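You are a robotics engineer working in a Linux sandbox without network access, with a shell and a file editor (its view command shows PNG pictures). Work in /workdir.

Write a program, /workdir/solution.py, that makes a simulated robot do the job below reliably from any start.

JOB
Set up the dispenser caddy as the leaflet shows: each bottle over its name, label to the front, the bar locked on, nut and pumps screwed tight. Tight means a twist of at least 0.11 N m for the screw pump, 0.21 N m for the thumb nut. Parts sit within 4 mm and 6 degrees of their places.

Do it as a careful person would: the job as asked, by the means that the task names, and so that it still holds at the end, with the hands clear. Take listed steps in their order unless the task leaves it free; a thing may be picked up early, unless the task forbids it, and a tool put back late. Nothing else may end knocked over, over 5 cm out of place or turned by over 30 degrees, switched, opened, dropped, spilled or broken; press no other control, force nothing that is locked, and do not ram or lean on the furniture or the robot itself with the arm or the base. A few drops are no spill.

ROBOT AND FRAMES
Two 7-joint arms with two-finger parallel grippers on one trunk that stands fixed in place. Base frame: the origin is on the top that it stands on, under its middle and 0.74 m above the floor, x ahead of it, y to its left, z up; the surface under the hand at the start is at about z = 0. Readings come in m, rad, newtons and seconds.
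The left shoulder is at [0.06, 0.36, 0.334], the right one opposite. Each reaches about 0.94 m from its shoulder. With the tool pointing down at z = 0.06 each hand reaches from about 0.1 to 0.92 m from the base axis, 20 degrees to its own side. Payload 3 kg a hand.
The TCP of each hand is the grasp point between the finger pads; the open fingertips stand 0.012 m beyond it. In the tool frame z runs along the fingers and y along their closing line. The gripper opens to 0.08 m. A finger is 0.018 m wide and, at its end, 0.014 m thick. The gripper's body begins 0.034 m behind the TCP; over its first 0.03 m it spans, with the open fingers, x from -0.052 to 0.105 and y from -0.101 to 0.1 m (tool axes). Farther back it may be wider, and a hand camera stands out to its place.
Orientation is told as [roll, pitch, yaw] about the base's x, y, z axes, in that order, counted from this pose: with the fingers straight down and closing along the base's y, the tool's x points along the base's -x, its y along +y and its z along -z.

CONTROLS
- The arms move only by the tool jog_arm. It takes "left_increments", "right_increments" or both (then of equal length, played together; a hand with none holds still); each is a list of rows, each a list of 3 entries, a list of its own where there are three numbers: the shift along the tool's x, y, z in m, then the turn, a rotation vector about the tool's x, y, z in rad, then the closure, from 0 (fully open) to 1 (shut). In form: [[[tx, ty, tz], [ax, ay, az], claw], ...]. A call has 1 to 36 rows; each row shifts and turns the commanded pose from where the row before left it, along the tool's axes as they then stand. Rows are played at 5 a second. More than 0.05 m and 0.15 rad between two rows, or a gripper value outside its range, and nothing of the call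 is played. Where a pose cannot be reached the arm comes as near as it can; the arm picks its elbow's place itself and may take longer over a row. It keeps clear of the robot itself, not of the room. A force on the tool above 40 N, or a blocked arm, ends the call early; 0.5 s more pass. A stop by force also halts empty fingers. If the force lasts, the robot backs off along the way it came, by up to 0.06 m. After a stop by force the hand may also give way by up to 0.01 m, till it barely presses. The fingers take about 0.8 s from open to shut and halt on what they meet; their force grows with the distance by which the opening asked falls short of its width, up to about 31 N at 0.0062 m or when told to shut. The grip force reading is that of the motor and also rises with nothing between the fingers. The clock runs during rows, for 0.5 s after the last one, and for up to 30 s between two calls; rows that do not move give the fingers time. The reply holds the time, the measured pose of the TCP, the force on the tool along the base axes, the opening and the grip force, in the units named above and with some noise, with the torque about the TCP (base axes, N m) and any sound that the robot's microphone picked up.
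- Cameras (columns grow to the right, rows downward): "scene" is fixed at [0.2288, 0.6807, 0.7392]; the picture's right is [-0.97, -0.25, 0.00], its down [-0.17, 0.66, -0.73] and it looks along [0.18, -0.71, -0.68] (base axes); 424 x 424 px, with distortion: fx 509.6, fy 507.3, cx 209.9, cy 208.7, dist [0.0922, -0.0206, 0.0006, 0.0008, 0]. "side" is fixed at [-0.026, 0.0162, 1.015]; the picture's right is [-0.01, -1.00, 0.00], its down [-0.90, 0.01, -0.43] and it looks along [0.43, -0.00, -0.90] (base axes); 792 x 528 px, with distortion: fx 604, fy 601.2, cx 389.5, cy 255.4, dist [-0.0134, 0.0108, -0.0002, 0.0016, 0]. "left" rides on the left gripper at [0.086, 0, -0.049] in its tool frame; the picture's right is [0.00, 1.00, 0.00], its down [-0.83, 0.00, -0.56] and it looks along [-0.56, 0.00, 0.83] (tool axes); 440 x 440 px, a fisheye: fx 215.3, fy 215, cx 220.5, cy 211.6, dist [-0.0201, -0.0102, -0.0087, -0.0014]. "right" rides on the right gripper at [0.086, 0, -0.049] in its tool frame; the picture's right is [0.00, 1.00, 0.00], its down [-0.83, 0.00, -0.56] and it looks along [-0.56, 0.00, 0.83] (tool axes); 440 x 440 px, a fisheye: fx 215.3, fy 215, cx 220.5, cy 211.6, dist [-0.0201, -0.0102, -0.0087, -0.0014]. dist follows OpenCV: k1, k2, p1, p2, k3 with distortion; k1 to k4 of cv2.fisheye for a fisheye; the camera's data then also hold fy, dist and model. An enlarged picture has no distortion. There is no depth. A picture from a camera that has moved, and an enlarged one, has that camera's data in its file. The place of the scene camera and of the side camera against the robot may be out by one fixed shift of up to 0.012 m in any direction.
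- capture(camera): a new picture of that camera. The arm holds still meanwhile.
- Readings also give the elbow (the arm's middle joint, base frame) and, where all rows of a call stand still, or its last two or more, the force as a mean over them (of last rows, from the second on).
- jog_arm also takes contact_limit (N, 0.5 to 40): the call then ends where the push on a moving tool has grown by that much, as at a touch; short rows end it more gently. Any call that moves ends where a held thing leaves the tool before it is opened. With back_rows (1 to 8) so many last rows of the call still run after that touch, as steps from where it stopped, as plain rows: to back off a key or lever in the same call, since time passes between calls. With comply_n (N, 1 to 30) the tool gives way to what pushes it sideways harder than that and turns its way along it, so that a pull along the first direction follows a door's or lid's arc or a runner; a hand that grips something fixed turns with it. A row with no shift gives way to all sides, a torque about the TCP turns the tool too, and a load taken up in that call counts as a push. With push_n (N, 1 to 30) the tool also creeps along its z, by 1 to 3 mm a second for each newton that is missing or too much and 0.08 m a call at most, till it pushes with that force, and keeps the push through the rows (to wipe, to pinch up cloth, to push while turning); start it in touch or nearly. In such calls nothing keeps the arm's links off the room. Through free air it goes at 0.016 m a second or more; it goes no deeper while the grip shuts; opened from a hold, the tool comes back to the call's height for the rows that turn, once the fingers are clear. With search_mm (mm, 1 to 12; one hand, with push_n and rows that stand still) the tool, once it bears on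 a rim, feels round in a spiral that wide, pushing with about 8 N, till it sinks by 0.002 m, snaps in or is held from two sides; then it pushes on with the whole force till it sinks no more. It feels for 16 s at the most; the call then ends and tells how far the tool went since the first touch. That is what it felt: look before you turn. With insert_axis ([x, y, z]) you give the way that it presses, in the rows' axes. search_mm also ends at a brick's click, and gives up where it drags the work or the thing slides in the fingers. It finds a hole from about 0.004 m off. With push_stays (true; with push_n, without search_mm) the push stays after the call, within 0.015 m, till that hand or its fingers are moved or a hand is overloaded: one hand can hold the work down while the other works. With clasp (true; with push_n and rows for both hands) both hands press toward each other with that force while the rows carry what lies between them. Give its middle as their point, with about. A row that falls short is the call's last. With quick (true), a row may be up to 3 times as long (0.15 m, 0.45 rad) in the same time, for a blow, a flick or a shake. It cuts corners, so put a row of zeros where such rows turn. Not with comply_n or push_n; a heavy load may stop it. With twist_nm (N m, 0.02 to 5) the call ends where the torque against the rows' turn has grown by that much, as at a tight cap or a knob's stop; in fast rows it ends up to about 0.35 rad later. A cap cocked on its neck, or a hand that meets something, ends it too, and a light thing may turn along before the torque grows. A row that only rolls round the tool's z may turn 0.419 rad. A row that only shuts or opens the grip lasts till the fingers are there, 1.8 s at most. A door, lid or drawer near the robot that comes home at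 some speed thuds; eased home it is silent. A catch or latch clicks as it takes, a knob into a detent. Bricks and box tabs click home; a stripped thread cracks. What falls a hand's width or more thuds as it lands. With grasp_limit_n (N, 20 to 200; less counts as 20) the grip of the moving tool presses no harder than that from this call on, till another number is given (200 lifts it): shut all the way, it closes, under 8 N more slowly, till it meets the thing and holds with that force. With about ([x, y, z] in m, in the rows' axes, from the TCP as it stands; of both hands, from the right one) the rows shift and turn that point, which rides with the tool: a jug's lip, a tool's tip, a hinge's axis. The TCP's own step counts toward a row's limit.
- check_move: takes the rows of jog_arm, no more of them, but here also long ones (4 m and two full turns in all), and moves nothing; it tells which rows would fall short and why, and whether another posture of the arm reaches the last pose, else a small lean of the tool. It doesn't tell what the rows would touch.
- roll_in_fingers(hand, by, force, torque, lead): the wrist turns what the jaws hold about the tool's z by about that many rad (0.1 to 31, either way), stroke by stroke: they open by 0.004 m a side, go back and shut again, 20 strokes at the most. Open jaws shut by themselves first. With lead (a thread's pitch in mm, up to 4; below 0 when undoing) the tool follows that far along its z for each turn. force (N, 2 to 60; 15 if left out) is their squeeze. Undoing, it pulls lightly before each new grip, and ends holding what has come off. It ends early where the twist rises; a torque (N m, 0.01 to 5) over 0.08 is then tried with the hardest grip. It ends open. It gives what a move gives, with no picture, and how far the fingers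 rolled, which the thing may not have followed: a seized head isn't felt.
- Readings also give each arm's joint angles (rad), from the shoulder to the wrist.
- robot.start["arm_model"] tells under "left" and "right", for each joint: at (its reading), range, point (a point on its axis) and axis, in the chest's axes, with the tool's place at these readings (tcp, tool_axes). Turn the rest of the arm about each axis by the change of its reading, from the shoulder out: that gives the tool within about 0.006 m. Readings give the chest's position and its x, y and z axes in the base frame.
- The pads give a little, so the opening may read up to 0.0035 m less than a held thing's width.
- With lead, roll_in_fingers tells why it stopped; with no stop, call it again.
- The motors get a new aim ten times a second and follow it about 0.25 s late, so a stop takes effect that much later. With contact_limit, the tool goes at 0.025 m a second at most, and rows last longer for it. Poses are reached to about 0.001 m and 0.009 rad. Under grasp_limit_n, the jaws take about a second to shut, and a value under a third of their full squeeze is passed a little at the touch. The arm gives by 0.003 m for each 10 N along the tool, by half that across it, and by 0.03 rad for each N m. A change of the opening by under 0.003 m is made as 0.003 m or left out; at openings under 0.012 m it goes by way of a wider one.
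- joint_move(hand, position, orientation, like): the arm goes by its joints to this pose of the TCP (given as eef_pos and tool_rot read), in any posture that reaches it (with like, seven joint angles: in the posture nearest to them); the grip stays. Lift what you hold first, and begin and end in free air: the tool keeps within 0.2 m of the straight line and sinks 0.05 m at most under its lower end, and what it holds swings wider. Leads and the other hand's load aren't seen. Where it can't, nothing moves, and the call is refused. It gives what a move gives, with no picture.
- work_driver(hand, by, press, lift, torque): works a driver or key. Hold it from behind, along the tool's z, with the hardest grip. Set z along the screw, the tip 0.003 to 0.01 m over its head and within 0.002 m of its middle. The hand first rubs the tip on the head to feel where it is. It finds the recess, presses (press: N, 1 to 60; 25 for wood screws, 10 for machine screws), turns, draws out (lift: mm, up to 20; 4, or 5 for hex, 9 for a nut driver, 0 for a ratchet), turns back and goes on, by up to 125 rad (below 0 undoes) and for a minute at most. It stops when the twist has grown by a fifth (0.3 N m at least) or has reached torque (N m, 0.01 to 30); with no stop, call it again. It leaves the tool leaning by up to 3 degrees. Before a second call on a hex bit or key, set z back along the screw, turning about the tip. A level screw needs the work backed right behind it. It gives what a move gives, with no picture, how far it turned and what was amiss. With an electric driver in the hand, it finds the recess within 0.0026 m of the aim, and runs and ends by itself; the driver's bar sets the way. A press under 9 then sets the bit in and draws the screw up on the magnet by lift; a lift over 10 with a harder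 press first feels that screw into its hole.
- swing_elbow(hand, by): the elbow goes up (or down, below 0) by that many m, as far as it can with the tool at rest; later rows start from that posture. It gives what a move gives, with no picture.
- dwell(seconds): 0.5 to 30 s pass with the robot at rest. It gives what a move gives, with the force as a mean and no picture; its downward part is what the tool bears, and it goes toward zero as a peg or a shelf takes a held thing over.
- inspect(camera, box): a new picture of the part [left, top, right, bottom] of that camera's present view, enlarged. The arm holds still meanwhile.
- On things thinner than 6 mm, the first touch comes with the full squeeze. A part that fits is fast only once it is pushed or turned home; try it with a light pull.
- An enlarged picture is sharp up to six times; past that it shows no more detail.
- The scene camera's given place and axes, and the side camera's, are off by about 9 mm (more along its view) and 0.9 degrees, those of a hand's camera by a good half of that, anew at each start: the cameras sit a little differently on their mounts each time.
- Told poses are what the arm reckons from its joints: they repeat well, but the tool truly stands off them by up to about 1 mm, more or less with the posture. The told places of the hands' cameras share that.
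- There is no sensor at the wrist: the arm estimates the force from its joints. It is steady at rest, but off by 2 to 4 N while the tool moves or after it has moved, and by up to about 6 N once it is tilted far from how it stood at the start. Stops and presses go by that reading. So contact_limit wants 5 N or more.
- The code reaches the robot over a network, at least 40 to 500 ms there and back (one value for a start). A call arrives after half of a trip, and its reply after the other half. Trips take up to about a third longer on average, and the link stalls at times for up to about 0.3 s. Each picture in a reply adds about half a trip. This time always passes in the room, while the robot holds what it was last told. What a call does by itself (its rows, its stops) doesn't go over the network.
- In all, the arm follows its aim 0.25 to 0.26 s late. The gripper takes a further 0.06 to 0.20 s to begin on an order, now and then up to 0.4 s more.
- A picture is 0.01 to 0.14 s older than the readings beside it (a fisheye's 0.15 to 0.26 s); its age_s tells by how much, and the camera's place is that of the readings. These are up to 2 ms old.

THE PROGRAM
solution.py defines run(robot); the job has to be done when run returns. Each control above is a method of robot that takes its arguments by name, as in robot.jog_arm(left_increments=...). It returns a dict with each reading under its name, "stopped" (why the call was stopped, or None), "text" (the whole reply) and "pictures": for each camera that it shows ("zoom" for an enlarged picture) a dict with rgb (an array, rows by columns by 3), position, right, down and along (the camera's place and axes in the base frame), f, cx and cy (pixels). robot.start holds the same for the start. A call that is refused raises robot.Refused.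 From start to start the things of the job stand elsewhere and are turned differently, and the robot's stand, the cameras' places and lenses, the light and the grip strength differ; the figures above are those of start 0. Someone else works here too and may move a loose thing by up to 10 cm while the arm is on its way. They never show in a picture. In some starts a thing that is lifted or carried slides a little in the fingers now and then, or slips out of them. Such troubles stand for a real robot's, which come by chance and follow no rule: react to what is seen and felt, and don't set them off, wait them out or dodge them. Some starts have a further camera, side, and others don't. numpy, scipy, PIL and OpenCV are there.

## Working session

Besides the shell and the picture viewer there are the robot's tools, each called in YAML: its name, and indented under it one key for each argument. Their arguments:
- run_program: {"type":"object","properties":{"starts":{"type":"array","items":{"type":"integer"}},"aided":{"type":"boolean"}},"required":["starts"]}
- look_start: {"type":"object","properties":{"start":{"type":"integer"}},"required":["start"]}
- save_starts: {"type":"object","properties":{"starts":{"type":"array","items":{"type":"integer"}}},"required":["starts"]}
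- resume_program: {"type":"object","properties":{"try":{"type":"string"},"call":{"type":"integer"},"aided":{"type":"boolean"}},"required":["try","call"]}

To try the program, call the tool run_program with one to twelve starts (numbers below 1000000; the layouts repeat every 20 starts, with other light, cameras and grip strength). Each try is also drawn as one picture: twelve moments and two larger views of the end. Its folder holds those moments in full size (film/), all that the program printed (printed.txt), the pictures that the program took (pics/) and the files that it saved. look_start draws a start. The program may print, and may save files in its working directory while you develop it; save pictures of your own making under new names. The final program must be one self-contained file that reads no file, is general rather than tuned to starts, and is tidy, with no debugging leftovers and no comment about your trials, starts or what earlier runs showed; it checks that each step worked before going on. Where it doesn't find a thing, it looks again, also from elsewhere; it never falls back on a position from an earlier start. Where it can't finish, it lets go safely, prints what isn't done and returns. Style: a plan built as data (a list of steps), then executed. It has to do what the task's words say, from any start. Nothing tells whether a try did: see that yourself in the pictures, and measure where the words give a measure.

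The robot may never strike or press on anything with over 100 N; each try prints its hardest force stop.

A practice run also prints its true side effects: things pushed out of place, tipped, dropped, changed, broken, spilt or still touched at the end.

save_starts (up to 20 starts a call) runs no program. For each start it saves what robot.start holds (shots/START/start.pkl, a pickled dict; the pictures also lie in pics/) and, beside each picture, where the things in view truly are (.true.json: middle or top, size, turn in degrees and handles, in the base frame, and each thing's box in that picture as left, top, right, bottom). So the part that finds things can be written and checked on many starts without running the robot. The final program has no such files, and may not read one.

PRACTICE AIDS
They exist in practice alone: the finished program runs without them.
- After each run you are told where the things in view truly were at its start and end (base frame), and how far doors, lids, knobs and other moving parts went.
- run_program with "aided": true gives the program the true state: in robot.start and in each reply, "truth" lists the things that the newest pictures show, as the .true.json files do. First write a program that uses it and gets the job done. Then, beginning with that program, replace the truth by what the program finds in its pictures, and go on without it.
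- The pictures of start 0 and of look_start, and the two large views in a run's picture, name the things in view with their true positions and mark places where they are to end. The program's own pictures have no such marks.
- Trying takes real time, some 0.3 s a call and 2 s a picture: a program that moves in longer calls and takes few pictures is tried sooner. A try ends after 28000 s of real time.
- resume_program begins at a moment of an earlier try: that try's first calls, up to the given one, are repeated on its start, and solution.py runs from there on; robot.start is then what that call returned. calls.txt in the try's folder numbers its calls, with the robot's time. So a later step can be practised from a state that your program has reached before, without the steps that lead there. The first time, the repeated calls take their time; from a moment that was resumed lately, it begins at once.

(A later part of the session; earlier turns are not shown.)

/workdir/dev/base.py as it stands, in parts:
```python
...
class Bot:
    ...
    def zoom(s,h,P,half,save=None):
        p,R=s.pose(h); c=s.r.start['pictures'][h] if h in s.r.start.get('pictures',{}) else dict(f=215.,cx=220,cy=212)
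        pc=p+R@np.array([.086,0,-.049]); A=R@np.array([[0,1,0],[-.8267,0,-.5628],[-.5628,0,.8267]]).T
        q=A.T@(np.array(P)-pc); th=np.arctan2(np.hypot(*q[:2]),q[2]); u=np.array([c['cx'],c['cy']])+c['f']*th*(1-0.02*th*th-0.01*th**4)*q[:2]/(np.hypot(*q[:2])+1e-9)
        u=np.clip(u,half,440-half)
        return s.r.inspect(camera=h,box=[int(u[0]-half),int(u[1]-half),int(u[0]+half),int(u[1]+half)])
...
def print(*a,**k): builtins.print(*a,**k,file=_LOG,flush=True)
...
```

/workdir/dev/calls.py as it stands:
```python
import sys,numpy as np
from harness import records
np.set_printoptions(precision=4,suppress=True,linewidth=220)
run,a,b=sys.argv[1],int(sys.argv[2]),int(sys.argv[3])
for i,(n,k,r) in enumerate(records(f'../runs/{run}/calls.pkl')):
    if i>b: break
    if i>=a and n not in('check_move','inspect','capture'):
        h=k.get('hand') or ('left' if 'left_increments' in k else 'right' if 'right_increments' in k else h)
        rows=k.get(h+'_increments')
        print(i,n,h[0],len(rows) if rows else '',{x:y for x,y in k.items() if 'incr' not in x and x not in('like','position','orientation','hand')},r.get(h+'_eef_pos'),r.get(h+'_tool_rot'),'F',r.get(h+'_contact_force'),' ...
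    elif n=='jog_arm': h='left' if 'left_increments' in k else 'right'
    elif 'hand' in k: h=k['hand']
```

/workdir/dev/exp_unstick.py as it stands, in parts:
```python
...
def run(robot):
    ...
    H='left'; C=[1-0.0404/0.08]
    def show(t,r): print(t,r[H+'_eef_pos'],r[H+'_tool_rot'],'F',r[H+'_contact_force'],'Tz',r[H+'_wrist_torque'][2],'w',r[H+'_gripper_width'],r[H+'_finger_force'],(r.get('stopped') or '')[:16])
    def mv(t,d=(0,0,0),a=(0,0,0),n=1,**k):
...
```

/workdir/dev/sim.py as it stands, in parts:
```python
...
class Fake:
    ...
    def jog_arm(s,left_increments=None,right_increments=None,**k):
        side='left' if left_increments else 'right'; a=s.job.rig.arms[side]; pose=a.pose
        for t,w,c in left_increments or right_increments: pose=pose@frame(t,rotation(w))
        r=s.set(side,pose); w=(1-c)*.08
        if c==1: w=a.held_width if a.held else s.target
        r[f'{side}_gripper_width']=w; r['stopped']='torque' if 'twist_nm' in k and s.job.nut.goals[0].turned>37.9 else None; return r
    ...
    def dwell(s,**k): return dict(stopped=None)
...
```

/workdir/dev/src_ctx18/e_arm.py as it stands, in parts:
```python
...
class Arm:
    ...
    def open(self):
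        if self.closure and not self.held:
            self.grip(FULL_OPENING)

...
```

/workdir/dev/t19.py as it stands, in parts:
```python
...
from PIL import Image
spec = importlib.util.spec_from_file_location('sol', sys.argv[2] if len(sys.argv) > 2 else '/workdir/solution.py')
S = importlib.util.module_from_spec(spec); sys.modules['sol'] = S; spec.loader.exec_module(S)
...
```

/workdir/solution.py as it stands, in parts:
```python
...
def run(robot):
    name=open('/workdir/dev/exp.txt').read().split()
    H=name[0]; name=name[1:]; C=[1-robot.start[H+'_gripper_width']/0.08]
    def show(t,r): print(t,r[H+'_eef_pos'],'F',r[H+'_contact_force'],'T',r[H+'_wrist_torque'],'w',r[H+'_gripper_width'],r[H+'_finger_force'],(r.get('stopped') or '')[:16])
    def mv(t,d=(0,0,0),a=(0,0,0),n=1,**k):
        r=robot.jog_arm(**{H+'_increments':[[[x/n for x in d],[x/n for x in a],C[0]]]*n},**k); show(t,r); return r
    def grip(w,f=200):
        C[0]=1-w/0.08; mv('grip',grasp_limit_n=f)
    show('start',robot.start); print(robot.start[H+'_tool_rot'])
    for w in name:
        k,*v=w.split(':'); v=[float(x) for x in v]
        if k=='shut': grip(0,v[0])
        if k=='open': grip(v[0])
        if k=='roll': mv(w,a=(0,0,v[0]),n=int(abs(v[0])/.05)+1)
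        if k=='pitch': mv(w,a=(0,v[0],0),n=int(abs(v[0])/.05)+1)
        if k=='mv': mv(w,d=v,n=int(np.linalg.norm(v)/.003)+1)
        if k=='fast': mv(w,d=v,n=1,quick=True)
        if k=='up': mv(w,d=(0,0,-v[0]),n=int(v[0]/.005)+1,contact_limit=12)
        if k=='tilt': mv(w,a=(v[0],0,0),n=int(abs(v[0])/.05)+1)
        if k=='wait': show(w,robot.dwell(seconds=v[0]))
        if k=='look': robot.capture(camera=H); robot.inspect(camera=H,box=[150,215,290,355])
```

resume_program:
  try: "066_start242"
  call: 448

```text
start 242: the program ran to its end; ended at 939 s after 26 calls; force stops 0; side effects: none; picture: runs/067_start242/film.png
truly, at the start (base frame, m): dispenser caddy middle [0.432, 0.065, 0.059], turned -101.0 degrees; shampoo bottle middle [0.244, 0.395, 0.056], turned -9.0 degrees; conditioner bottle middle [0.159, 0.254, 0.056], turned 132.0 degrees; body wash bottle middle [0.332, 0.253, 0.056], turned -97.0 degrees; locking bar middle [0.262, 0.017, 0.015], turned -77.0 degrees; screw pump middle [0.367, -0.148, 0.076], turned -94.0 degrees; screw pump middle [0.372, -0.213, 0.076], turned -86.0 degrees; screw pump middle [0.393, -0.402, 0.011], turned -5.0 degrees; thumb nut middle [0.259, -0.174, 0.011], turned -114.0 degrees; leaflet middle [0.643, 0.074, 0.133], turned -89.0 degrees; pump stand middle [0.381, -0.213, 0.047], turned -86.0 degrees
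truly, at the end (base frame, m): dispenser caddy middle [0.43, 0.067, 0.059], turned -102.0 degrees; shampoo bottle middle [0.45, 0.16, 0.064], turned -102.0 degrees; conditioner bottle middle [0.435, 0.092, 0.064], turned -103.0 degrees; body wash bottle middle [0.42, 0.024, 0.064], turned -102.0 degrees; locking bar middle [0.429, 0.063, 0.101], turned -102.0 degrees; screw pump middle [0.367, -0.148, 0.076], turned -94.0 degrees; screw pump middle [0.372, -0.213, 0.076], turned -86.0 degrees; screw pump middle [0.393, -0.402, 0.011], turned -5.0 degrees; thumb nut middle [0.406, -0.043, 0.122], turned -23.0 degrees; pump stand middle [0.381, -0.213, 0.047], turned -86.0 degrees; bar rest middle [0.263, 0.011, 0.006], turned -77.0 degrees; leaflet middle [0.643, 0.074, 0.133], turned -89.0 degrees
start [0.408, -0.048, 0.1242] F [0.5, -5.4, -1.1] T [-0.1, 0.18, 0.07] w 0.0396 0.0 
[-0.004, 0.002, -3.126]
wait:1 [0.408, -0.048, 0.1242] F [0.4, -5.3, -0.9] T [-0.1, 0.18, 0.09] w 0.0396 0.0 
up:0.06 [0.409, -0.0458, 0.1303] F [-1.2, -0.1, 0.6] T [0.09, -0.04, 0.0] w 0.0409 0.0 stopped in row 4
wait:1 [0.4094, -0.0459, 0.1298] F [0.0, -0.4, 1.0] T [0.2, 0.06, 0.05] w 0.0409 0.0 
mv:0:0:-0.014 [0.4091, -0.046, 0.1437] F [0.4, 0.5, -1.3] T [0.01, 0.22, 0.01] w 0.0409 0.1 
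wait:1 [0.409, -0.0461, 0.1435] F [0.4, 0.5, -1.2] T [0.01, 0.22, 0.01] w 0.0409 0.1 
wait:15 [0.409, -0.0461, 0.1435] F [0.5, 0.4, -1.3] T [0.01, 0.23, 0.0] w 0.0409 0.0 
wait:15 [0.409, -0.0461, 0.1435] F [0.5, 0.4, -1.2] T [0.01, 0.22, 0.0] w 0.0409 0.1 
wait:30 [0.409, -0.0461, 0.1435] F [0.5, 0.5, -1.1] T [-0.01, 0.23, -0.01] w 0.0409 0.0 
wait:30 [0.409, -0.0461, 0.1435] F [0.5, 0.5, -1.2] T [0.0, 0.24, -0.01] w 0.0409 0.1 
wait:30 [0.409, -0.0461, 0.1435] F [0.3, 0.5, -1.1] T [0.0, 0.22, 0.0] w 0.0409 0.1 
wait:30 [0.409, -0.0461, 0.1435] F [0.4, 0.4, -1.1] T [0.01, 0.23, 0.0] w 0.0409 0.0 
wait:30 [0.409, -0.0461, 0.1435] F [0.4, 0.5, -1.0] T [0.0, 0.22, 0.0] w 0.0409 0.0
```

```bash
cd /workdir; grep -n "^SLOW\|^STEADY\|^GENTLE\|^EASY\|^STANDOFF\|^LIGHTEST\|^HARDEST\|^FIRM" src/*.py; echo "left wait:1 look wait:15 look wait:15 wait:30 look wait:30 wait:30 look wait:30 wait:30 look" > dev/exp.txt
```

```text
src/e_arm.py:3:STEADY, EASY, SLOW, GENTLE = (0.025, 0.14), (0.005, 0.095), (0.005, 0.05), (0.001, 0.02)    # length and angle of a row
src/e_arm.py:5:LIGHTEST, FIRM, HARDEST = 20, 30, 200       # limits of the grip
src/e_arm.py:6:STANDOFF = 0.07     # how far from a part the hand stands ready
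```

resume_program:
  try: "066_start242"
  call: 450

```text
start 242: the program ran to its end; ended at 934 s after 18 calls; force stops 0; side effects: pd nut is still touched; picture: runs/068_start242/film.png
truly, at the start (base frame, m): dispenser caddy middle [0.432, 0.065, 0.059], turned -101.0 degrees; shampoo bottle middle [0.244, 0.395, 0.056], turned -9.0 degrees; conditioner bottle middle [0.159, 0.254, 0.056], turned 132.0 degrees; body wash bottle middle [0.332, 0.253, 0.056], turned -97.0 degrees; locking bar middle [0.262, 0.017, 0.015], turned -77.0 degrees; screw pump middle [0.367, -0.148, 0.076], turned -94.0 degrees; screw pump middle [0.372, -0.213, 0.076], turned -86.0 degrees; screw pump middle [0.393, -0.402, 0.011], turned -5.0 degrees; thumb nut middle [0.259, -0.174, 0.011], turned -114.0 degrees; leaflet middle [0.643, 0.074, 0.133], turned -89.0 degrees; pump stand middle [0.381, -0.213, 0.047], turned -86.0 degrees
truly, at the end (base frame, m): dispenser caddy middle [0.43, 0.064, 0.068], turned -102.0 degrees; shampoo bottle middle [0.45, 0.158, 0.066], turned -102.0 degrees; conditioner bottle middle [0.436, 0.09, 0.071], turned -103.0 degrees; body wash bottle middle [0.421, 0.022, 0.076], turned -102.0 degrees; locking bar middle [0.43, 0.065, 0.11], turned -102.0 degrees; screw pump middle [0.367, -0.148, 0.076], turned -94.0 degrees; screw pump middle [0.372, -0.213, 0.076], turned -86.0 degrees; screw pump middle [0.393, -0.402, 0.011], turned -5.0 degrees; thumb nut middle [0.408, -0.041, 0.138], turned -22.0 degrees; pump stand middle [0.381, -0.213, 0.047], turned -86.0 degrees; bar rest middle [0.263, 0.011, 0.006], turned -77.0 degrees; leaflet middle [0.643, 0.074, 0.133], turned -89.0 degrees
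start [0.4087, -0.0441, 0.1382] F [-0.3, 2.6, -14.0] T [-0.25, 0.19, 0.07] w 0.0414 1.4 
[0.0, -0.003, -3.119]
wait:1 [0.4087, -0.0441, 0.1382] F [-0.3, 2.5, -14.1] T [-0.24, 0.2, 0.07] w 0.0414 1.5 
wait:15 [0.4087, -0.0444, 0.1385] F [-0.4, 2.2, -13.8] T [-0.24, 0.21, 0.08] w 0.0414 1.4 
wait:15 [0.4089, -0.0449, 0.139] F [-0.3, 2.1, -13.8] T [-0.24, 0.21, 0.08] w 0.0414 1.2 
wait:30 [0.409, -0.0453, 0.1393] F [-0.4, 2.1, -13.8] T [-0.24, 0.22, 0.09] w 0.0414 1.7 
wait:30 [0.409, -0.0455, 0.1398] F [-0.1, 0.9, -13.3] T [-0.19, 0.0, 0.06] w 0.041 0.3 
wait:30 [0.409, -0.0455, 0.1398] F [-0.2, 0.6, -13.0] T [-0.18, 0.0, 0.08] w 0.041 0.1 
wait:30 [0.4088, -0.0455, 0.1399] F [-0.3, 0.3, -12.9] T [-0.17, -0.01, 0.07] w 0.041 0.1 
wait:30 [0.4088, -0.0455, 0.1399] F [-0.3, 0.3, -12.7] T [-0.16, 0.0, 0.09] w 0.041 0.6
```

```bash
cd /workdir && ls runs/068_start242/pics runs/067_start242/pics; python3 - <<'EOF'
import cv2,glob,numpy as np
a=sorted(glob.glob('/workdir/runs/067_start242/pics/*zoom.png'))[:2]; b=sorted(glob.glob('/workdir/runs/068_start242/pics/*zoom.png'))
ims=[cv2.resize(cv2.imread(p),(700,700)) for p in a+[b[0],b[-1]]]
ims=[np.clip((i/255.)**0.7*255,0,255).astype('uint8') for i in ims]
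cv2.imwrite('/workdir/dev/v/a.png',np.vstack([np.hstack(ims[:2]),np.hstack(ims[2:])]))
EOF
```

```text
runs/067_start242/pics:
495_left.json
495_left.png
496_zoom.json
496_zoom.png
499_left.json
499_left.png
500_zoom.json
500_zoom.png
504_left.json
504_left.png
505_zoom.json
505_zoom.png
507_left.json
507_left.png
508_zoom.json
508_zoom.png
512_left.json
512_left.png
513_zoom.json
513_zoom.png
517_left.json
517_left.png
518_zoom.json
518_zoom.png
522_left.json
522_left.png
523_zoom.json
523_zoom.png

runs/068_start242/pics:
498_left.json
498_left.png
499_zoom.json
499_zoom.png
501_left.json
501_left.png
502_zoom.json
502_zoom.png
506_left.json
506_left.png
507_zoom.json
507_zoom.png
511_left.json
511_left.png
512_zoom.json
512_zoom.png
516_left.json
516_left.png
517_zoom.json
517_zoom.png
```

View /workdir/dev/v/a.png

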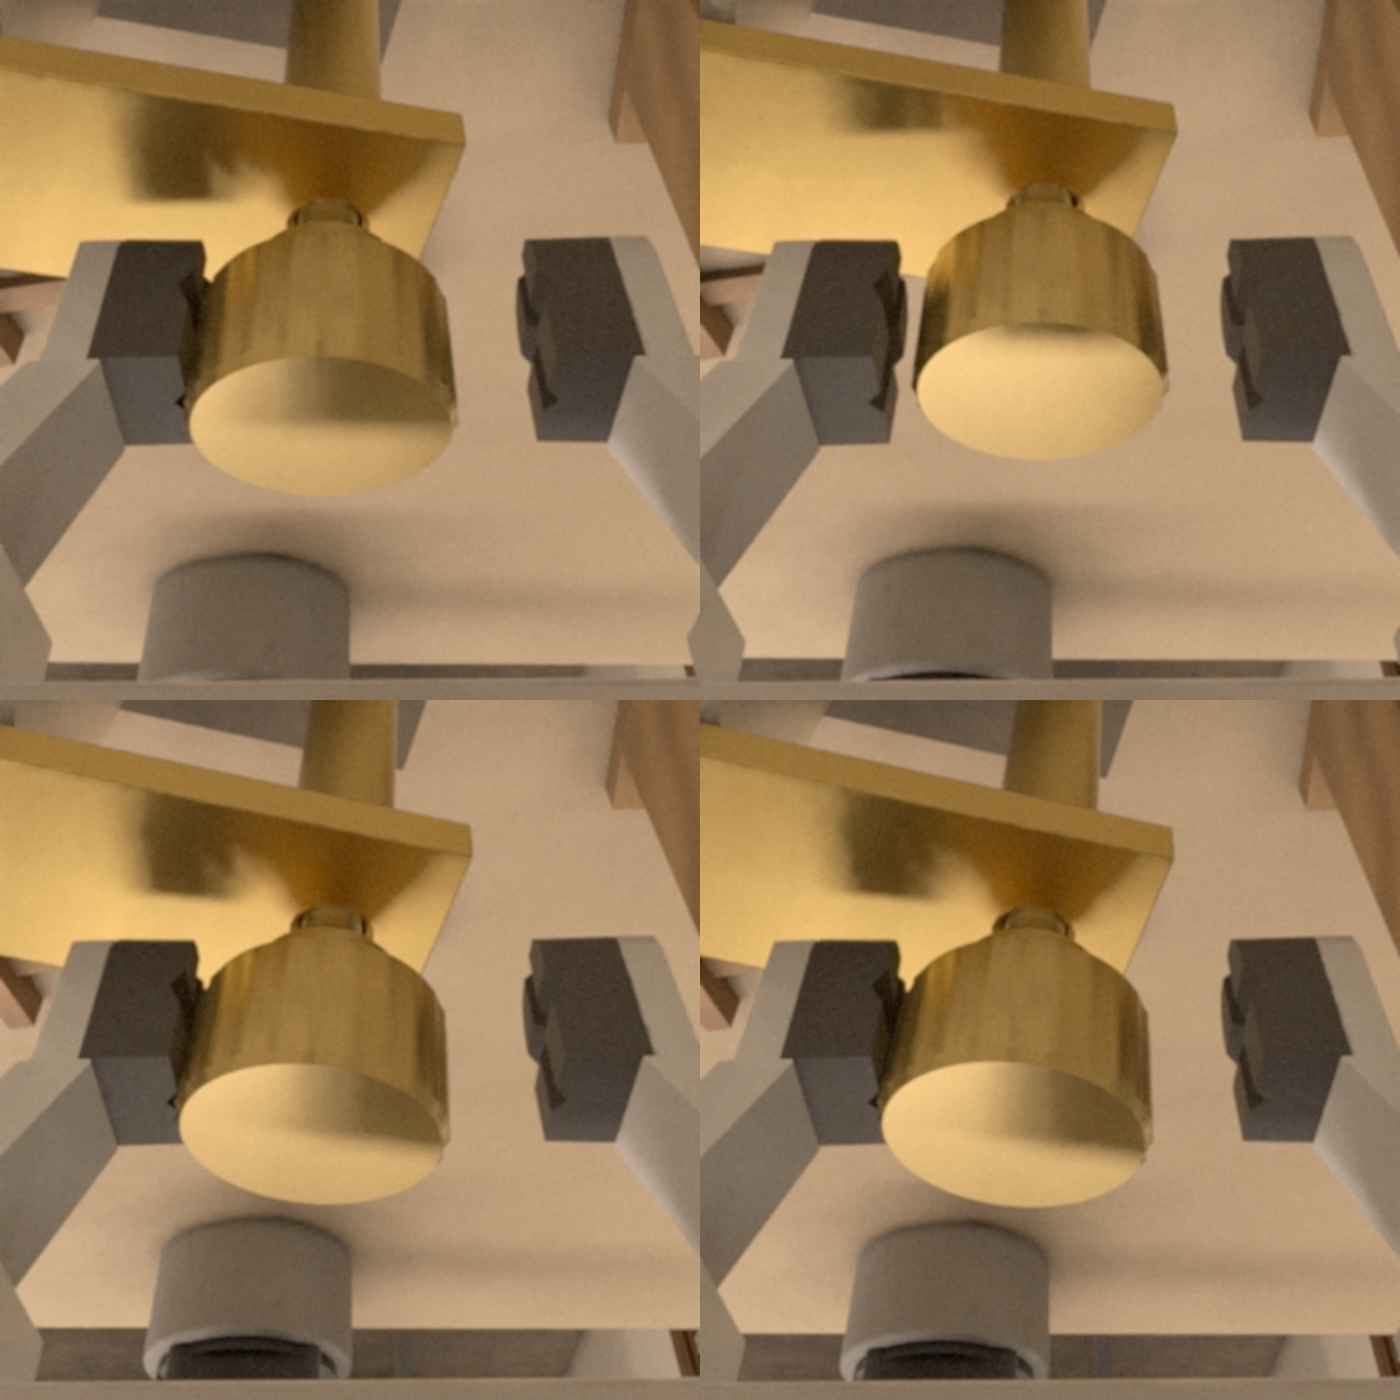

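```bash
cd /workdir && echo "left mv:0:0:0.015 wait:0.5 mv:0:0:0.005 wait:1 look mv:0:0:-0.012 wait:1 mv:0:0:0.007 mv:0.008:0:0 wait:1 look mv:0:0:-0.008 wait:1 mv:0:0:0.008 mv:-0.016:0:0 wait:1 look mv:0:0:-0.008 wait:1" > dev/exp.txt
```

```text
(no output)
```

resume_program:
  try: "066_start242"
  call: 450

```text
start 242: the program ran to its end; ended at 771 s after 22 calls; force stops 0; side effects: pd nut is still touched; picture: runs/069_start242/film.png
truly, at the start (base frame, m): dispenser caddy middle [0.432, 0.065, 0.059], turned -101.0 degrees; shampoo bottle middle [0.244, 0.395, 0.056], turned -9.0 degrees; conditioner bottle middle [0.159, 0.254, 0.056], turned 132.0 degrees; body wash bottle middle [0.332, 0.253, 0.056], turned -97.0 degrees; locking bar middle [0.262, 0.017, 0.015], turned -77.0 degrees; screw pump middle [0.367, -0.148, 0.076], turned -94.0 degrees; screw pump middle [0.372, -0.213, 0.076], turned -86.0 degrees; screw pump middle [0.393, -0.402, 0.011], turned -5.0 degrees; thumb nut middle [0.259, -0.174, 0.011], turned -114.0 degrees; leaflet middle [0.643, 0.074, 0.133], turned -89.0 degrees; pump stand middle [0.381, -0.213, 0.047], turned -86.0 degrees
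truly, at the end (base frame, m): dispenser caddy middle [0.426, 0.067, 0.064], turned -104.0 degrees; shampoo bottle middle [0.449, 0.159, 0.065], turned -104.0 degrees; conditioner bottle middle [0.432, 0.092, 0.067], turned -105.0 degrees; body wash bottle middle [0.416, 0.025, 0.07], turned -104.0 degrees; locking bar middle [0.425, 0.065, 0.106], turned -104.0 degrees; screw pump middle [0.367, -0.148, 0.076], turned -94.0 degrees; screw pump middle [0.372, -0.213, 0.076], turned -86.0 degrees; screw pump middle [0.393, -0.402, 0.011], turned -5.0 degrees; thumb nut middle [0.4, -0.04, 0.13], turned -23.0 degrees; pump stand middle [0.381, -0.213, 0.047], turned -86.0 degrees; bar rest middle [0.263, 0.011, 0.006], turned -77.0 degrees; leaflet middle [0.643, 0.074, 0.133], turned -89.0 degrees
start [0.4087, -0.0441, 0.1382] F [-0.3, 2.6, -14.0] T [-0.25, 0.19, 0.07] w 0.0414 1.4 
[0.0, -0.003, -3.119]
mv:0:0:0.015 [0.409, -0.0485, 0.1266] F [-0.2, -6.4, -4.7] T [0.03, 0.27, 0.09] w 0.0396 0.0 
wait:0.5 [0.4091, -0.0484, 0.1266] F [0.0, -6.3, -4.7] T [0.02, 0.28, 0.08] w 0.0396 0.1 
mv:0:0:0.005 [0.4091, -0.0485, 0.1244] F [-0.7, -6.1, -0.8] T [0.02, 0.36, -0.05] w 0.0396 0.0 
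wait:1 [0.4091, -0.0485, 0.1244] F [-0.7, -6.1, -0.8] T [0.02, 0.36, -0.05] w 0.0398 0.1 
mv:0:0:-0.012 [0.4087, -0.0453, 0.1308] F [0.8, 2.1, -11.7] T [-0.28, 0.2, -0.18] w 0.0412 0.4 
wait:1 [0.4086, -0.0455, 0.1307] F [0.9, 2.7, -12.0] T [-0.29, 0.2, -0.19] w 0.0414 1.4 
mv:0:0:0.007 [0.4089, -0.0479, 0.1262] F [1.7, -3.9, -7.4] T [-0.09, 0.44, 0.03] w 0.0401 0.0 
mv:0.008:0:0 [0.417, -0.048, 0.1268] F [1.3, -4.9, -7.4] T [-0.04, 0.29, 0.01] w 0.04 0.1 
wait:1 [0.417, -0.048, 0.1267] F [1.1, -4.5, -7.2] T [-0.05, 0.31, 0.01] w 0.04 0.0 
mv:0:0:-0.008 [0.4171, -0.0451, 0.132] F [1.3, 3.0, -13.0] T [-0.27, 0.22, -0.05] w 0.0414 1.5 
wait:1 [0.417, -0.0452, 0.1319] F [1.3, 3.1, -13.0] T [-0.28, 0.22, -0.05] w 0.0414 1.0 
mv:0:0:0.008 [0.4176, -0.0478, 0.127] F [-0.4, -3.2, -8.3] T [-0.06, 0.04, 0.08] w 0.0401 0.1 
mv:-0.016:0:0 [0.4012, -0.0466, 0.1258] F [0.9, -2.5, -9.5] T [-0.06, 0.31, -0.01] w 0.0403 0.1 
wait:1 [0.4011, -0.0466, 0.1258] F [0.7, -2.5, -9.5] T [-0.06, 0.3, 0.0] w 0.0403 0.0 
mv:0:0:-0.008 [0.4007, -0.0452, 0.1321] F [0.5, 1.3, -12.4] T [-0.12, 0.17, -0.11] w 0.0414 1.5 
wait:1 [0.4007, -0.0452, 0.1321] F [0.5, 1.3, -12.5] T [-0.12, 0.18, -0.1] w 0.0414 0.8
```

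```bash
cd /workdir && python3 - <<'EOF'
s=open('solution.py').read()
s=s.replace("        if k=='wait'","        if k=='down': mv(w,d=(0,0,v[0]),n=int(v[0]/.002)+1,contact_limit=v[1])\n        if k=='wait'")
s=s.replace("print(t,r[H+'_eef_pos'],","print(t,r[H+'_eef_pos'],r[H+'_tool_rot'],")
open('solution.py','w').write(s)
EOF
echo "left mv:0:0:0.02 down:0.008:30 wait:0.5 look down:0.008:15 wait:1 look mv:0:0:-0.022 wait:1 look" > dev/exp.txt
```

```text
(no output)
```

resume_program:
  try: "066_start242"
  call: 450

```text
start 242: the program ran to its end; ended at 758 s after 13 calls; force stops 0; side effects: pd nut is still touched; picture: runs/070_start242/film.png
truly, at the start (base frame, m): dispenser caddy middle [0.432, 0.065, 0.059], turned -101.0 degrees; shampoo bottle middle [0.244, 0.395, 0.056], turned -9.0 degrees; conditioner bottle middle [0.159, 0.254, 0.056], turned 132.0 degrees; body wash bottle middle [0.332, 0.253, 0.056], turned -97.0 degrees; locking bar middle [0.262, 0.017, 0.015], turned -77.0 degrees; screw pump middle [0.367, -0.148, 0.076], turned -94.0 degrees; screw pump middle [0.372, -0.213, 0.076], turned -86.0 degrees; screw pump middle [0.393, -0.402, 0.011], turned -5.0 degrees; thumb nut middle [0.259, -0.174, 0.011], turned -114.0 degrees; leaflet middle [0.643, 0.074, 0.133], turned -89.0 degrees; pump stand middle [0.381, -0.213, 0.047], turned -86.0 degrees
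truly, at the end (base frame, m): dispenser caddy middle [0.43, 0.06, 0.069], turned -101.0 degrees; shampoo bottle middle [0.449, 0.153, 0.066], turned -101.0 degrees; conditioner bottle middle [0.435, 0.085, 0.072], turned -102.0 degrees; body wash bottle middle [0.421, 0.018, 0.077], turned -101.0 degrees; locking bar middle [0.429, 0.06, 0.111], turned -101.0 degrees; screw pump middle [0.367, -0.148, 0.076], turned -94.0 degrees; screw pump middle [0.372, -0.213, 0.076], turned -86.0 degrees; screw pump middle [0.393, -0.402, 0.011], turned -5.0 degrees; thumb nut middle [0.408, -0.044, 0.141], turned -23.0 degrees; pump stand middle [0.381, -0.213, 0.047], turned -86.0 degrees; bar rest middle [0.263, 0.011, 0.006], turned -77.0 degrees; leaflet middle [0.643, 0.074, 0.133], turned -89.0 degrees
start [0.4087, -0.0441, 0.1382] [0.0, -0.003, -3.119] F [-0.3, 2.6, -14.0] T [-0.25, 0.19, 0.07] w 0.0414 1.4 
[0.0, -0.003, -3.119]
mv:0:0:0.02 [0.4091, -0.0492, 0.1244] [-0.002, 0.004, -3.121] F [-1.6, -5.6, 0.2] T [0.08, 0.33, 0.07] w 0.0398 0.0 
down:0.008:30 [0.4092, -0.0496, 0.1242] [-0.009, 0.005, -3.121] F [-6.7, -1.9, 20.6] T [0.45, 0.43, 0.12] w 0.0405 0.1 
wait:0.5 [0.4092, -0.0496, 0.1242] [-0.009, 0.005, -3.121] F [-6.5, -1.9, 20.6] T [0.46, 0.43, 0.11] w 0.0405 0.0 
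down:0.008:15 [0.41, -0.0502, 0.1243] [-0.012, 0.004, -3.121] F [2.7, -0.7, 0.2] T [0.04, 0.39, 0.03] w 0.0409 0.0 stopped in row 5
wait:1 [0.4099, -0.0502, 0.1243] [-0.012, 0.004, -3.121] F [4.5, -1.2, 1.0] T [0.06, 0.37, 0.03] w 0.0409 0.1 
mv:0:0:-0.022 [0.4089, -0.0493, 0.1417] [-0.007, 0.0, -3.121] F [2.4, 3.8, -13.7] T [-0.45, 0.44, 0.06] w 0.0412 0.8 
wait:1 [0.409, -0.0494, 0.1417] [-0.007, 0.0, -3.121] F [2.5, 3.7, -13.8] T [-0.44, 0.45, 0.06] w 0.0412 1.3
```

```bash
cd /workdir && echo "left mv:0:0:0.02 tilt:0.1 tilt:0.1 look tilt:-0.2 mv:0:0:-0.009 mv:0:0:0.009 tilt:-0.1 tilt:-0.1 look tilt:0.2 mv:0:0:-0.009 mv:0:0:0.009 pitch:0.1 pitch:0.1 look pitch:-0.2 mv:0:0:-0.009 mv:0:0:0.009 pitch:-0.1 pitch:-0.1 look pitch:0.2 mv:0:0:-0.009" > dev/exp.txt
```

```text
(no output)
```

resume_program:
  try: "066_start242"
  call: 450

```text
start 242: the program ran to its end; ended at 775 s after 28 calls; force stops 0; side effects: none; picture: runs/071_start242/film.png
truly, at the start (base frame, m): dispenser caddy middle [0.432, 0.065, 0.059], turned -101.0 degrees; shampoo bottle middle [0.244, 0.395, 0.056], turned -9.0 degrees; conditioner bottle middle [0.159, 0.254, 0.056], turned 132.0 degrees; body wash bottle middle [0.332, 0.253, 0.056], turned -97.0 degrees; locking bar middle [0.262, 0.017, 0.015], turned -77.0 degrees; screw pump middle [0.367, -0.148, 0.076], turned -94.0 degrees; screw pump middle [0.372, -0.213, 0.076], turned -86.0 degrees; screw pump middle [0.393, -0.402, 0.011], turned -5.0 degrees; thumb nut middle [0.259, -0.174, 0.011], turned -114.0 degrees; leaflet middle [0.643, 0.074, 0.133], turned -89.0 degrees; pump stand middle [0.381, -0.213, 0.047], turned -86.0 degrees
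truly, at the end (base frame, m): dispenser caddy middle [0.43, 0.066, 0.059], turned -102.0 degrees; shampoo bottle middle [0.45, 0.159, 0.064], turned -102.0 degrees; conditioner bottle middle [0.436, 0.091, 0.064], turned -103.0 degrees; body wash bottle middle [0.422, 0.023, 0.064], turned -102.0 degrees; locking bar middle [0.429, 0.063, 0.101], turned -102.0 degrees; screw pump middle [0.367, -0.148, 0.076], turned -94.0 degrees; screw pump middle [0.372, -0.213, 0.076], turned -86.0 degrees; screw pump middle [0.393, -0.402, 0.011], turned -5.0 degrees; thumb nut middle [0.408, -0.044, 0.122], turned -23.0 degrees; pump stand middle [0.381, -0.213, 0.047], turned -86.0 degrees; bar rest middle [0.263, 0.011, 0.006], turned -77.0 degrees; leaflet middle [0.643, 0.074, 0.133], turned -89.0 degrees
start [0.4087, -0.0441, 0.1382] [0.0, -0.003, -3.119] F [-0.3, 2.6, -14.0] T [-0.25, 0.19, 0.07] w 0.0414 1.4 
[0.0, -0.003, -3.119]
mv:0:0:0.02 [0.4091, -0.0492, 0.1244] [-0.002, 0.004, -3.121] F [-2.2, -5.0, 1.4] T [0.07, 0.33, 0.08] w 0.0398 0.0 
tilt:0.1 [0.4089, -0.0487, 0.1225] [-0.1, 0.004, -3.121] F [-0.7, -4.2, -5.9] T [-0.11, 0.12, -0.03] w 0.0398 0.0 
tilt:0.1 [0.4089, -0.0476, 0.1212] [-0.195, 0.002, -3.122] F [-0.7, -5.1, -6.4] T [0.06, 0.3, 0.14] w 0.0398 0.0 
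tilt:-0.2 [0.4087, -0.0491, 0.1245] [-0.001, 0.005, -3.124] F [-1.5, -7.1, -1.4] T [0.15, 0.18, -0.05] w 0.0396 0.1 
mv:0:0:-0.009 [0.4085, -0.0468, 0.1284] [-0.002, 0.002, -3.122] F [0.1, -2.2, -9.6] T [-0.22, 0.2, -0.16] w 0.0403 0.0 
mv:0:0:0.009 [0.4085, -0.0483, 0.1243] [-0.003, 0.005, -3.122] F [-2.2, -7.0, 1.1] T [0.08, 0.21, 0.09] w 0.0396 0.1 
tilt:-0.1 [0.4095, -0.0457, 0.1228] [0.092, 0.005, -3.117] F [1.7, 0.0, 0.2] T [0.06, 0.13, 0.04] w 0.0409 0.1 
tilt:-0.1 [0.4093, -0.046, 0.1236] [0.195, 0.005, -3.12] F [1.5, 0.9, 2.5] T [0.1, 0.24, -0.04] w 0.0409 0.1 
tilt:0.2 [0.4098, -0.0461, 0.1226] [-0.003, 0.005, -3.117] F [0.8, 1.6, 0.7] T [-0.14, 0.08, -0.11] w 0.0409 0.0 
mv:0:0:-0.009 [0.4089, -0.046, 0.1314] [-0.003, 0.005, -3.117] F [1.1, 0.4, -1.6] T [0.07, 0.16, -0.02] w 0.0409 0.1 
mv:0:0:0.009 [0.4091, -0.046, 0.1223] [-0.003, 0.005, -3.117] F [0.5, -1.6, -0.2] T [0.21, 0.03, 0.07] w 0.0409 0.0 
pitch:0.1 [0.4089, -0.0462, 0.1231] [-0.002, 0.107, -3.117] F [0.2, 0.7, 0.0] T [0.09, 0.1, -0.01] w 0.0409 0.1 
pitch:0.1 [0.4085, -0.0463, 0.1226] [0.0, 0.204, -3.121] F [0.1, 0.8, 1.4] T [-0.05, -0.02, 0.01] w 0.0409 0.1 
pitch:-0.2 [0.4091, -0.0459, 0.1223] [0.0, 0.007, -3.119] F [0.0, 0.7, 0.0] T [0.06, 0.11, -0.06] w 0.0409 0.0 
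mv:0:0:-0.009 [0.4093, -0.0456, 0.1318] [0.002, 0.009, -3.12] F [-0.3, 0.1, -0.6] T [-0.02, 0.04, 0.03] w 0.0409 0.0 
mv:0:0:0.009 [0.4089, -0.0455, 0.1226] [0.0, 0.007, -3.12] F [0.0, -0.9, 0.6] T [0.12, 0.01, -0.05] w 0.0409 0.0 
pitch:-0.1 [0.409, -0.0457, 0.1226] [-0.007, -0.094, -3.121] F [-1.2, 0.4, -1.2] T [0.05, -0.21, 0.11] w 0.0409 0.0 
pitch:-0.1 [0.4093, -0.0463, 0.1224] [-0.007, -0.192, -3.121] F [0.6, -0.3, -0.5] T [0.2, 0.12, 0.12] w 0.0409 0.0 
pitch:0.2 [0.4088, -0.046, 0.1228] [0.0, 0.002, -3.122] F [1.0, -0.6, -0.9] T [0.14, 0.1, 0.12] w 0.0409 0.0 
mv:0:0:-0.009 [0.409, -0.0458, 0.1318] [0.0, 0.002, -3.121] F [1.7, -0.4, -1.5] T [0.0, 0.2, 0.07] w 0.0409 0.1
```

```bash
cd /workdir; echo "left mv:0:0:0.01 tilt:-0.05 tilt:-0.05 tilt:-0.05 tilt:0.15 wait:1 up:0.02 wait:1" > dev/exp.txt; awk 'NR>1{ if ($4=="dwell" && $2-p>14) print $1,$2,$4,$2-p } {p=$2}' runs/061_start218/calls.txt; ls -d runs/*start25; cat dev/hooks.py | head -30
```

```text
536 1033.6 dwell 15.8
runs/036_start25
runs/037_start25
runs/038_start25
runs/039_start25
runs/040_start25
runs/041_start25
runs/042_start25
runs/043_start25
import sys,glob,numpy as np
from harness import records
tot={}
for p in sorted(glob.glob('../runs/0[23]*/calls.pkl')):
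    R=[(n,k,{a:b for a,b in r.items() if a not in('pictures','truth')}) for n,k,r in records(p)]
    for i,(n,k,r) in enumerate(R):
        if n=='jog_arm' and 'grasp_limit_n' in k and i>2 and i+2<len(R) and 'refused' not in r:
            h='left' if 'left_increments' in k else 'right'
            n0,k0,r0=R[i-1]
            if n0=='jog_arm' and h+'_increments' in k0 and k0[h+'_increments'][-1][2]==1 and k[h+'_increments'][-1][2]<1 and 'refused' not in R[i+2][2]:
                kind=('nut' if 'twist_nm' in k0 else 'put' if 'contact_limit' in k0 else 'turn')
                tot[kind]=tot.get(kind,0)+1
                w=r[h+'_gripper_width']; want=0.08*(1-k[h+'_increments'][-1][2])
                d=np.subtract(r[h+'_eef_pos'],r0[h+'_eef_pos'])
                if R[i+2][2].get('stopped') or abs(w-want)>0.0006 or np.linalg.norm(d)>.0018:
                    print(p[8:19],i,kind,h,'w',w,round(want,4),'d',(d*1e3).round(1),r0[h+'_contact_force'],r[h+'_contact_force'],R[i+2][2].get(h+'_contact_force'),(R[i+2][2].get('stopped') or '')[:20])
print(tot)
```

resume_program:
  try: "066_start242"
  call: 450

```text
start 242: the program ran to its end; ended at 755 s after 8 calls; force stops 0; side effects: none; picture: runs/072_start242/film.png
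truly, at the start (base frame, m): dispenser caddy middle [0.432, 0.065, 0.059], turned -101.0 degrees; shampoo bottle middle [0.244, 0.395, 0.056], turned -9.0 degrees; conditioner bottle middle [0.159, 0.254, 0.056], turned 132.0 degrees; body wash bottle middle [0.332, 0.253, 0.056], turned -97.0 degrees; locking bar middle [0.262, 0.017, 0.015], turned -77.0 degrees; screw pump middle [0.367, -0.148, 0.076], turned -94.0 degrees; screw pump middle [0.372, -0.213, 0.076], turned -86.0 degrees; screw pump middle [0.393, -0.402, 0.011], turned -5.0 degrees; thumb nut middle [0.259, -0.174, 0.011], turned -114.0 degrees; leaflet middle [0.643, 0.074, 0.133], turned -89.0 degrees; pump stand middle [0.381, -0.213, 0.047], turned -86.0 degrees
truly, at the end (base frame, m): dispenser caddy middle [0.43, 0.063, 0.059], turned -102.0 degrees; shampoo bottle middle [0.45, 0.156, 0.064], turned -102.0 degrees; conditioner bottle middle [0.435, 0.088, 0.064], turned -102.0 degrees; body wash bottle middle [0.421, 0.02, 0.064], turned -102.0 degrees; locking bar middle [0.43, 0.06, 0.101], turned -102.0 degrees; screw pump middle [0.367, -0.148, 0.076], turned -94.0 degrees; screw pump middle [0.372, -0.213, 0.076], turned -86.0 degrees; screw pump middle [0.393, -0.402, 0.011], turned -5.0 degrees; thumb nut middle [0.408, -0.047, 0.122], turned -23.0 degrees; pump stand middle [0.381, -0.213, 0.047], turned -86.0 degrees; bar rest middle [0.263, 0.011, 0.006], turned -77.0 degrees; leaflet middle [0.643, 0.074, 0.133], turned -89.0 degrees
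start [0.4087, -0.0441, 0.1382] [0.0, -0.003, -3.119] F [-0.3, 2.6, -14.0] T [-0.25, 0.19, 0.07] w 0.0414 1.4 
[0.0, -0.003, -3.119]
mv:0:0:0.01 [0.4088, -0.0479, 0.1314] [0.0, 0.0, -3.121] F [-1.5, -3.9, -6.8] T [-0.1, 0.08, 0.11] w 0.0401 0.0 
tilt:-0.05 [0.4088, -0.048, 0.1322] [0.042, 0.005, -3.124] F [-0.8, -4.3, -6.8] T [0.03, 0.14, 0.12] w 0.0398 0.0 
tilt:-0.05 [0.4087, -0.0478, 0.1331] [0.079, 0.007, -3.12] F [0.3, -5.7, -5.4] T [0.37, 0.25, -0.12] w 0.0398 0.0 
tilt:-0.05 [0.4094, -0.0465, 0.1331] [0.147, 0.011, -3.117] F [-0.3, 0.8, -1.0] T [-0.11, -0.01, 0.08] w 0.0409 0.0 
tilt:0.15 [0.4092, -0.046, 0.1328] [-0.007, 0.002, -3.119] F [0.9, -0.1, -1.4] T [0.13, 0.14, 0.05] w 0.0409 0.1 
wait:1 [0.4092, -0.0461, 0.1327] [-0.005, 0.001, -3.119] F [0.9, -0.1, -1.4] T [0.12, 0.15, 0.06] w 0.0409 0.1 
up:0.02 [0.4092, -0.0466, 0.1529] [-0.005, 0.003, -3.119] F [-0.4, 0.0, -1.9] T [-0.01, 0.0, 0.01] w 0.0409 0.0 
wait:1 [0.4092, -0.0466, 0.1528] [-0.005, 0.001, -3.119] F [-0.3, 0.0, -1.8] T [-0.01, 0.0, 0.0] w 0.0409 0.1
```

```bash
cd /workdir && cat > solution.py <<'EOF'
import numpy as np
def run(robot):
    name=open('/workdir/dev/exp.txt').read().split()
    r=robot.dwell(seconds=0.5)
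    H=min(('left','right'),key=lambda h:r[h+'_eef_pos'][2]); C=[1-0.0408/0.08]
    def show(t,r): print(t,r[H+'_eef_pos'],r[H+'_tool_rot'],'F',r[H+'_contact_force'],'w',r[H+'_gripper_width'],(r.get('stopped') or '')[:16])
    def mv(t,d=(0,0,0),a=(0,0,0),n=1,**k):
        r=robot.jog_arm(**{H+'_increments':[[[x/n for x in d],[x/n for x in a],C[0]]]*n},**k); show(t,r); return r
    show(H,r)
    for w in name:
        k,*v=w.split(':'); v=[float(x) for x in v]
        if k=='roll': mv(w,a=(0,0,v[0]),n=int(abs(v[0])/.05)+1)
        if k=='pitch': mv(w,a=(0,v[0],0),n=int(abs(v[0])/.05)+1)
        if k=='mv': mv(w,d=v,n=int(np.linalg.norm(v)/.003)+1)
        if k=='up': mv(w,d=(0,0,-v[0]),n=int(v[0]/.005)+1,contact_limit=12)
        if k=='tilt': mv(w,a=(v[0],0,0),n=int(abs(v[0])/.05)+1)
        if k=='wait': show(w,robot.dwell(seconds=v[0]))
        if k=='look': robot.capture(camera=H); robot.inspect(camera=H,box=[150,215,290,355])
EOF
echo "look tilt:0.1 tilt:0.1 tilt:-0.2 tilt:-0.1 tilt:-0.1 tilt:0.2 wait:1 look up:0.02 wait:1" > dev/exp.txt; cd dev; python3 calls.py 036_start25 522 530 2>&1 | cut -c1-220; cd ..; cat runs/066_start257/printed.txt | head -8; awk 'NR>1{ if ($4=="dwell" && $2-p>1.55 && $2-p<2.3) printf "%s:%s:%.1f ", $1,$2,$2-p } {p=$2}' runs/066_start257/calls.txt | cut -c1-600
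```

```text
522 jog_arm l 2 {} [0.3605, 0.0017, 0.1211] [-0.002, 0.005, -0.003] F [1.8, -2.6, 1.4] T [0.14, 0.25, -0.05] w 0.0403 0.1 
523 jog_arm l 1 {'grasp_limit_n': 200} [0.3599, 0.0011, 0.1214] [-0.002, 0.005, -0.003] F [2.8, -5.4, 1.3] T [-0.02, 0.27, -0.22] w 0.0294 32.6 
524 dwell l  {'seconds': 0.6} [0.3599, 0.0011, 0.1214] [-0.002, 0.005, -0.003] F [2.9, -5.3, 1.5] T [-0.02, 0.29, -0.22] w 0.0294 33.0 
525 jog_arm l 35 {'twist_nm': 0.37} [0.3583, 0.0012, 0.1209] [-0.002, 0.0, -3.138] F [-4.3, -1.8, 2.8] T [-0.09, 0.11, -0.2] w 0.0294 32.6 
526 jog_arm l 1 {'grasp_limit_n': 200} [0.358, 0.0037, 0.1206] [0.005, 0.007, -3.135] F [-0.1, 7.1, 2.1] T [-0.36, 0.09, -0.05] w 0.0392 0.0 
527 dwell l  {'seconds': 0.6} [0.358, 0.0037, 0.1206] [0.005, 0.007, -3.135] F [0.0, 7.0, 2.0] T [-0.37, 0.09, -0.04] w 0.0392 0.0 
528 jog_arm l 15 {'contact_limit': 12} [0.3586, 0.0017, 0.1206] [0.002, -0.002, 3.138] F [-2.1, -4.6, -5.2] T [-0.07, -0.12, -0.19] w 0.0409 1.0 stopped in row 3 (left hand): the force 
529 dwell l  {'seconds': 0.6} [0.3587, 0.0016, 0.1207] [0.0, -0.002, 3.14] F [-1.4, -3.4, -6.4] T [-0.09, -0.16, -0.19] w 0.0406 1.6 
done: find the things on the table
done: stand the shampoo over its name, label to the front
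done: stand the conditioner over its name, label to the front
done: stand the body wash over its name, label to the front
done: lay the bar over the necks and the stud
trouble: the nut is not where it was
done: screw the nut tight
done: screw a pump tight on the shampoo
377:587.9:2.0 1405:2215.0:1.6 
```

resume_program:
  try: "065_start238"
  call: 825

```text
start 238: the program ran to its end; ended at 1579 s after 14 calls; force stops 0; side effects: none; picture: runs/073_start238/film.png
truly, at the start (base frame, m): dispenser caddy middle [0.419, 0.016, 0.059], turned -105.0 degrees; shampoo bottle middle [0.432, 0.36, 0.056], turned -91.0 degrees; conditioner bottle middle [0.255, 0.238, 0.056], turned -69.0 degrees; body wash bottle middle [0.442, 0.254, 0.056], turned 14.0 degrees; locking bar middle [0.234, 0.008, 0.015], turned -82.0 degrees; screw pump middle [0.412, -0.209, 0.076], turned -75.0 degrees; screw pump middle [0.438, -0.269, 0.076], turned -67.0 degrees; screw pump middle [0.464, -0.329, 0.076], turned -59.0 degrees; thumb nut middle [0.298, -0.212, 0.011], turned -126.0 degrees; leaflet middle [0.622, 0.185, 0.133], turned -86.0 degrees; pump stand middle [0.446, -0.266, 0.047], turned -67.0 degrees
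truly, at the end (base frame, m): dispenser caddy middle [0.354, 0.058, 0.059], turned -110.0 degrees; shampoo bottle middle [0.387, 0.148, 0.064], turned -109.0 degrees; conditioner bottle middle [0.362, 0.082, 0.064], turned -109.0 degrees; body wash bottle middle [0.338, 0.017, 0.064], turned -110.0 degrees; locking bar middle [0.353, 0.055, 0.101], turned -110.0 degrees; screw pump middle [0.412, -0.209, 0.076], turned -75.0 degrees; screw pump middle [0.438, -0.269, 0.076], turned -67.0 degrees; screw pump middle [0.464, -0.329, 0.076], turned -59.0 degrees; thumb nut middle [0.316, -0.047, 0.12], turned -32.0 degrees; bar rest middle [0.234, 0.004, 0.006], turned -81.0 degrees; pump stand middle [0.446, -0.266, 0.047], turned -67.0 degrees; leaflet middle [0.625, 0.185, 0.133], turned -86.0 degrees
right [0.3174, -0.0519, 0.1228] [-0.007, -0.002, 0.208] F [-1.2, -5.6, -8.6] w 0.0398 
tilt:0.1 [0.3191, -0.0509, 0.1265] [-0.107, 0.0, 0.206] F [-0.8, -2.5, -2.6] w 0.0401 
tilt:0.1 [0.3188, -0.0505, 0.1261] [-0.204, 0.002, 0.206] F [-1.0, -1.3, -0.7] w 0.0402 
tilt:-0.2 [0.3183, -0.0512, 0.1259] [-0.002, 0.0, 0.209] F [-2.1, -2.3, -1.1] w 0.0401 
tilt:-0.1 [0.3184, -0.0506, 0.1261] [0.096, 0.003, 0.209] F [-2.7, -1.6, 0.3] w 0.0401 
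tilt:-0.1 [0.3188, -0.051, 0.1259] [0.197, 0.003, 0.209] F [-0.3, -2.1, -1.3] w 0.0401 
tilt:0.2 [0.3187, -0.0509, 0.1257] [-0.005, 0.002, 0.205] F [-0.2, -1.7, -0.6] w 0.0401 
wait:1 [0.3186, -0.0509, 0.1258] [-0.003, 0.002, 0.205] F [-0.2, -1.7, -0.9] w 0.0401 
up:0.02 [0.3188, -0.0511, 0.1465] [-0.003, 0.002, 0.205] F [-0.6, -3.3, -1.0] w 0.0401 
wait:1 [0.3188, -0.0511, 0.1464] [-0.003, 0.002, 0.205] F [-0.6, -3.4, -1.0] w 0.0401
```

resume_program:
  try: "036_start25"
  call: 528

```text
start 25: the program ran to its end; ended at 908 s after 14 calls; force stops 0; side effects: none; picture: runs/074_start25/film.png
truly, at the start (base frame, m): dispenser caddy middle [0.406, 0.103, 0.059], turned -115.0 degrees; shampoo bottle middle [0.426, 0.505, 0.056], turned -61.0 degrees; conditioner bottle middle [0.265, 0.299, 0.056], turned -105.0 degrees; body wash bottle middle [0.487, 0.325, 0.056], turned 164.0 degrees; locking bar middle [0.216, 0.111, 0.015], turned -110.0 degrees; screw pump middle [0.452, -0.093, 0.076], turned -109.0 degrees; screw pump middle [0.439, -0.156, 0.076], turned -101.0 degrees; screw pump middle [0.382, -0.359, 0.011], turned 83.0 degrees; thumb nut middle [0.188, -0.054, 0.011], turned -73.0 degrees; pump stand middle [0.448, -0.158, 0.047], turned -101.0 degrees; leaflet middle [0.637, 0.085, 0.133], turned -93.0 degrees
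truly, at the end (base frame, m): dispenser caddy middle [0.414, 0.097, 0.059], turned -118.0 degrees; shampoo bottle middle [0.459, 0.181, 0.064], turned -118.0 degrees; conditioner bottle middle [0.426, 0.121, 0.064], turned -118.0 degrees; body wash bottle middle [0.393, 0.059, 0.064], turned -118.0 degrees; locking bar middle [0.412, 0.095, 0.101], turned -118.0 degrees; screw pump middle [0.452, -0.093, 0.076], turned -109.0 degrees; screw pump middle [0.439, -0.156, 0.076], turned -101.0 degrees; screw pump middle [0.382, -0.359, 0.011], turned 83.0 degrees; thumb nut middle [0.361, -0.002, 0.118], turned 10.0 degrees; pump stand middle [0.448, -0.158, 0.047], turned -101.0 degrees; bar rest middle [0.215, 0.105, 0.006], turned -110.0 degrees; leaflet middle [0.637, 0.085, 0.133], turned -93.0 degrees
left [0.3588, 0.0017, 0.1211] [0.0, -0.002, 3.14] F [-1.3, -3.4, -6.5] w 0.0406 
tilt:0.1 [0.3601, 0.0012, 0.1225] [-0.063, -0.007, 3.14] F [-1.3, -1.1, -0.1] w 0.0403 
tilt:0.1 [0.3601, 0.002, 0.1223] [-0.183, -0.005, -3.14] F [2.0, -2.9, 0.7] w 0.0406 
tilt:-0.2 [0.36, 0.002, 0.1223] [-0.002, -0.004, 3.14] F [0.3, -1.1, 1.4] w 0.0403 
tilt:-0.1 [0.3602, 0.0019, 0.1227] [0.101, -0.002, 3.139] F [0.5, -1.8, 1.8] w 0.0403 
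tilt:-0.1 [0.3594, 0.0022, 0.1236] [0.197, -0.002, -3.137] F [1.4, -1.9, 3.4] w 0.0403 
tilt:0.2 [0.3599, 0.0022, 0.1225] [0.004, 0.0, -3.141] F [0.7, -2.3, -1.0] w 0.0403 
wait:1 [0.3598, 0.0022, 0.1225] [0.005, 0.0, -3.141] F [0.9, -2.1, -0.9] w 0.0403 
up:0.02 [0.3592, 0.0024, 0.1424] [0.004, 0.0, -3.141] F [-0.5, -2.2, -0.1] w 0.0403 
wait:1 [0.3592, 0.0022, 0.1423] [0.005, 0.0, -3.141] F [-0.5, -2.0, 0.2] w 0.0403
```

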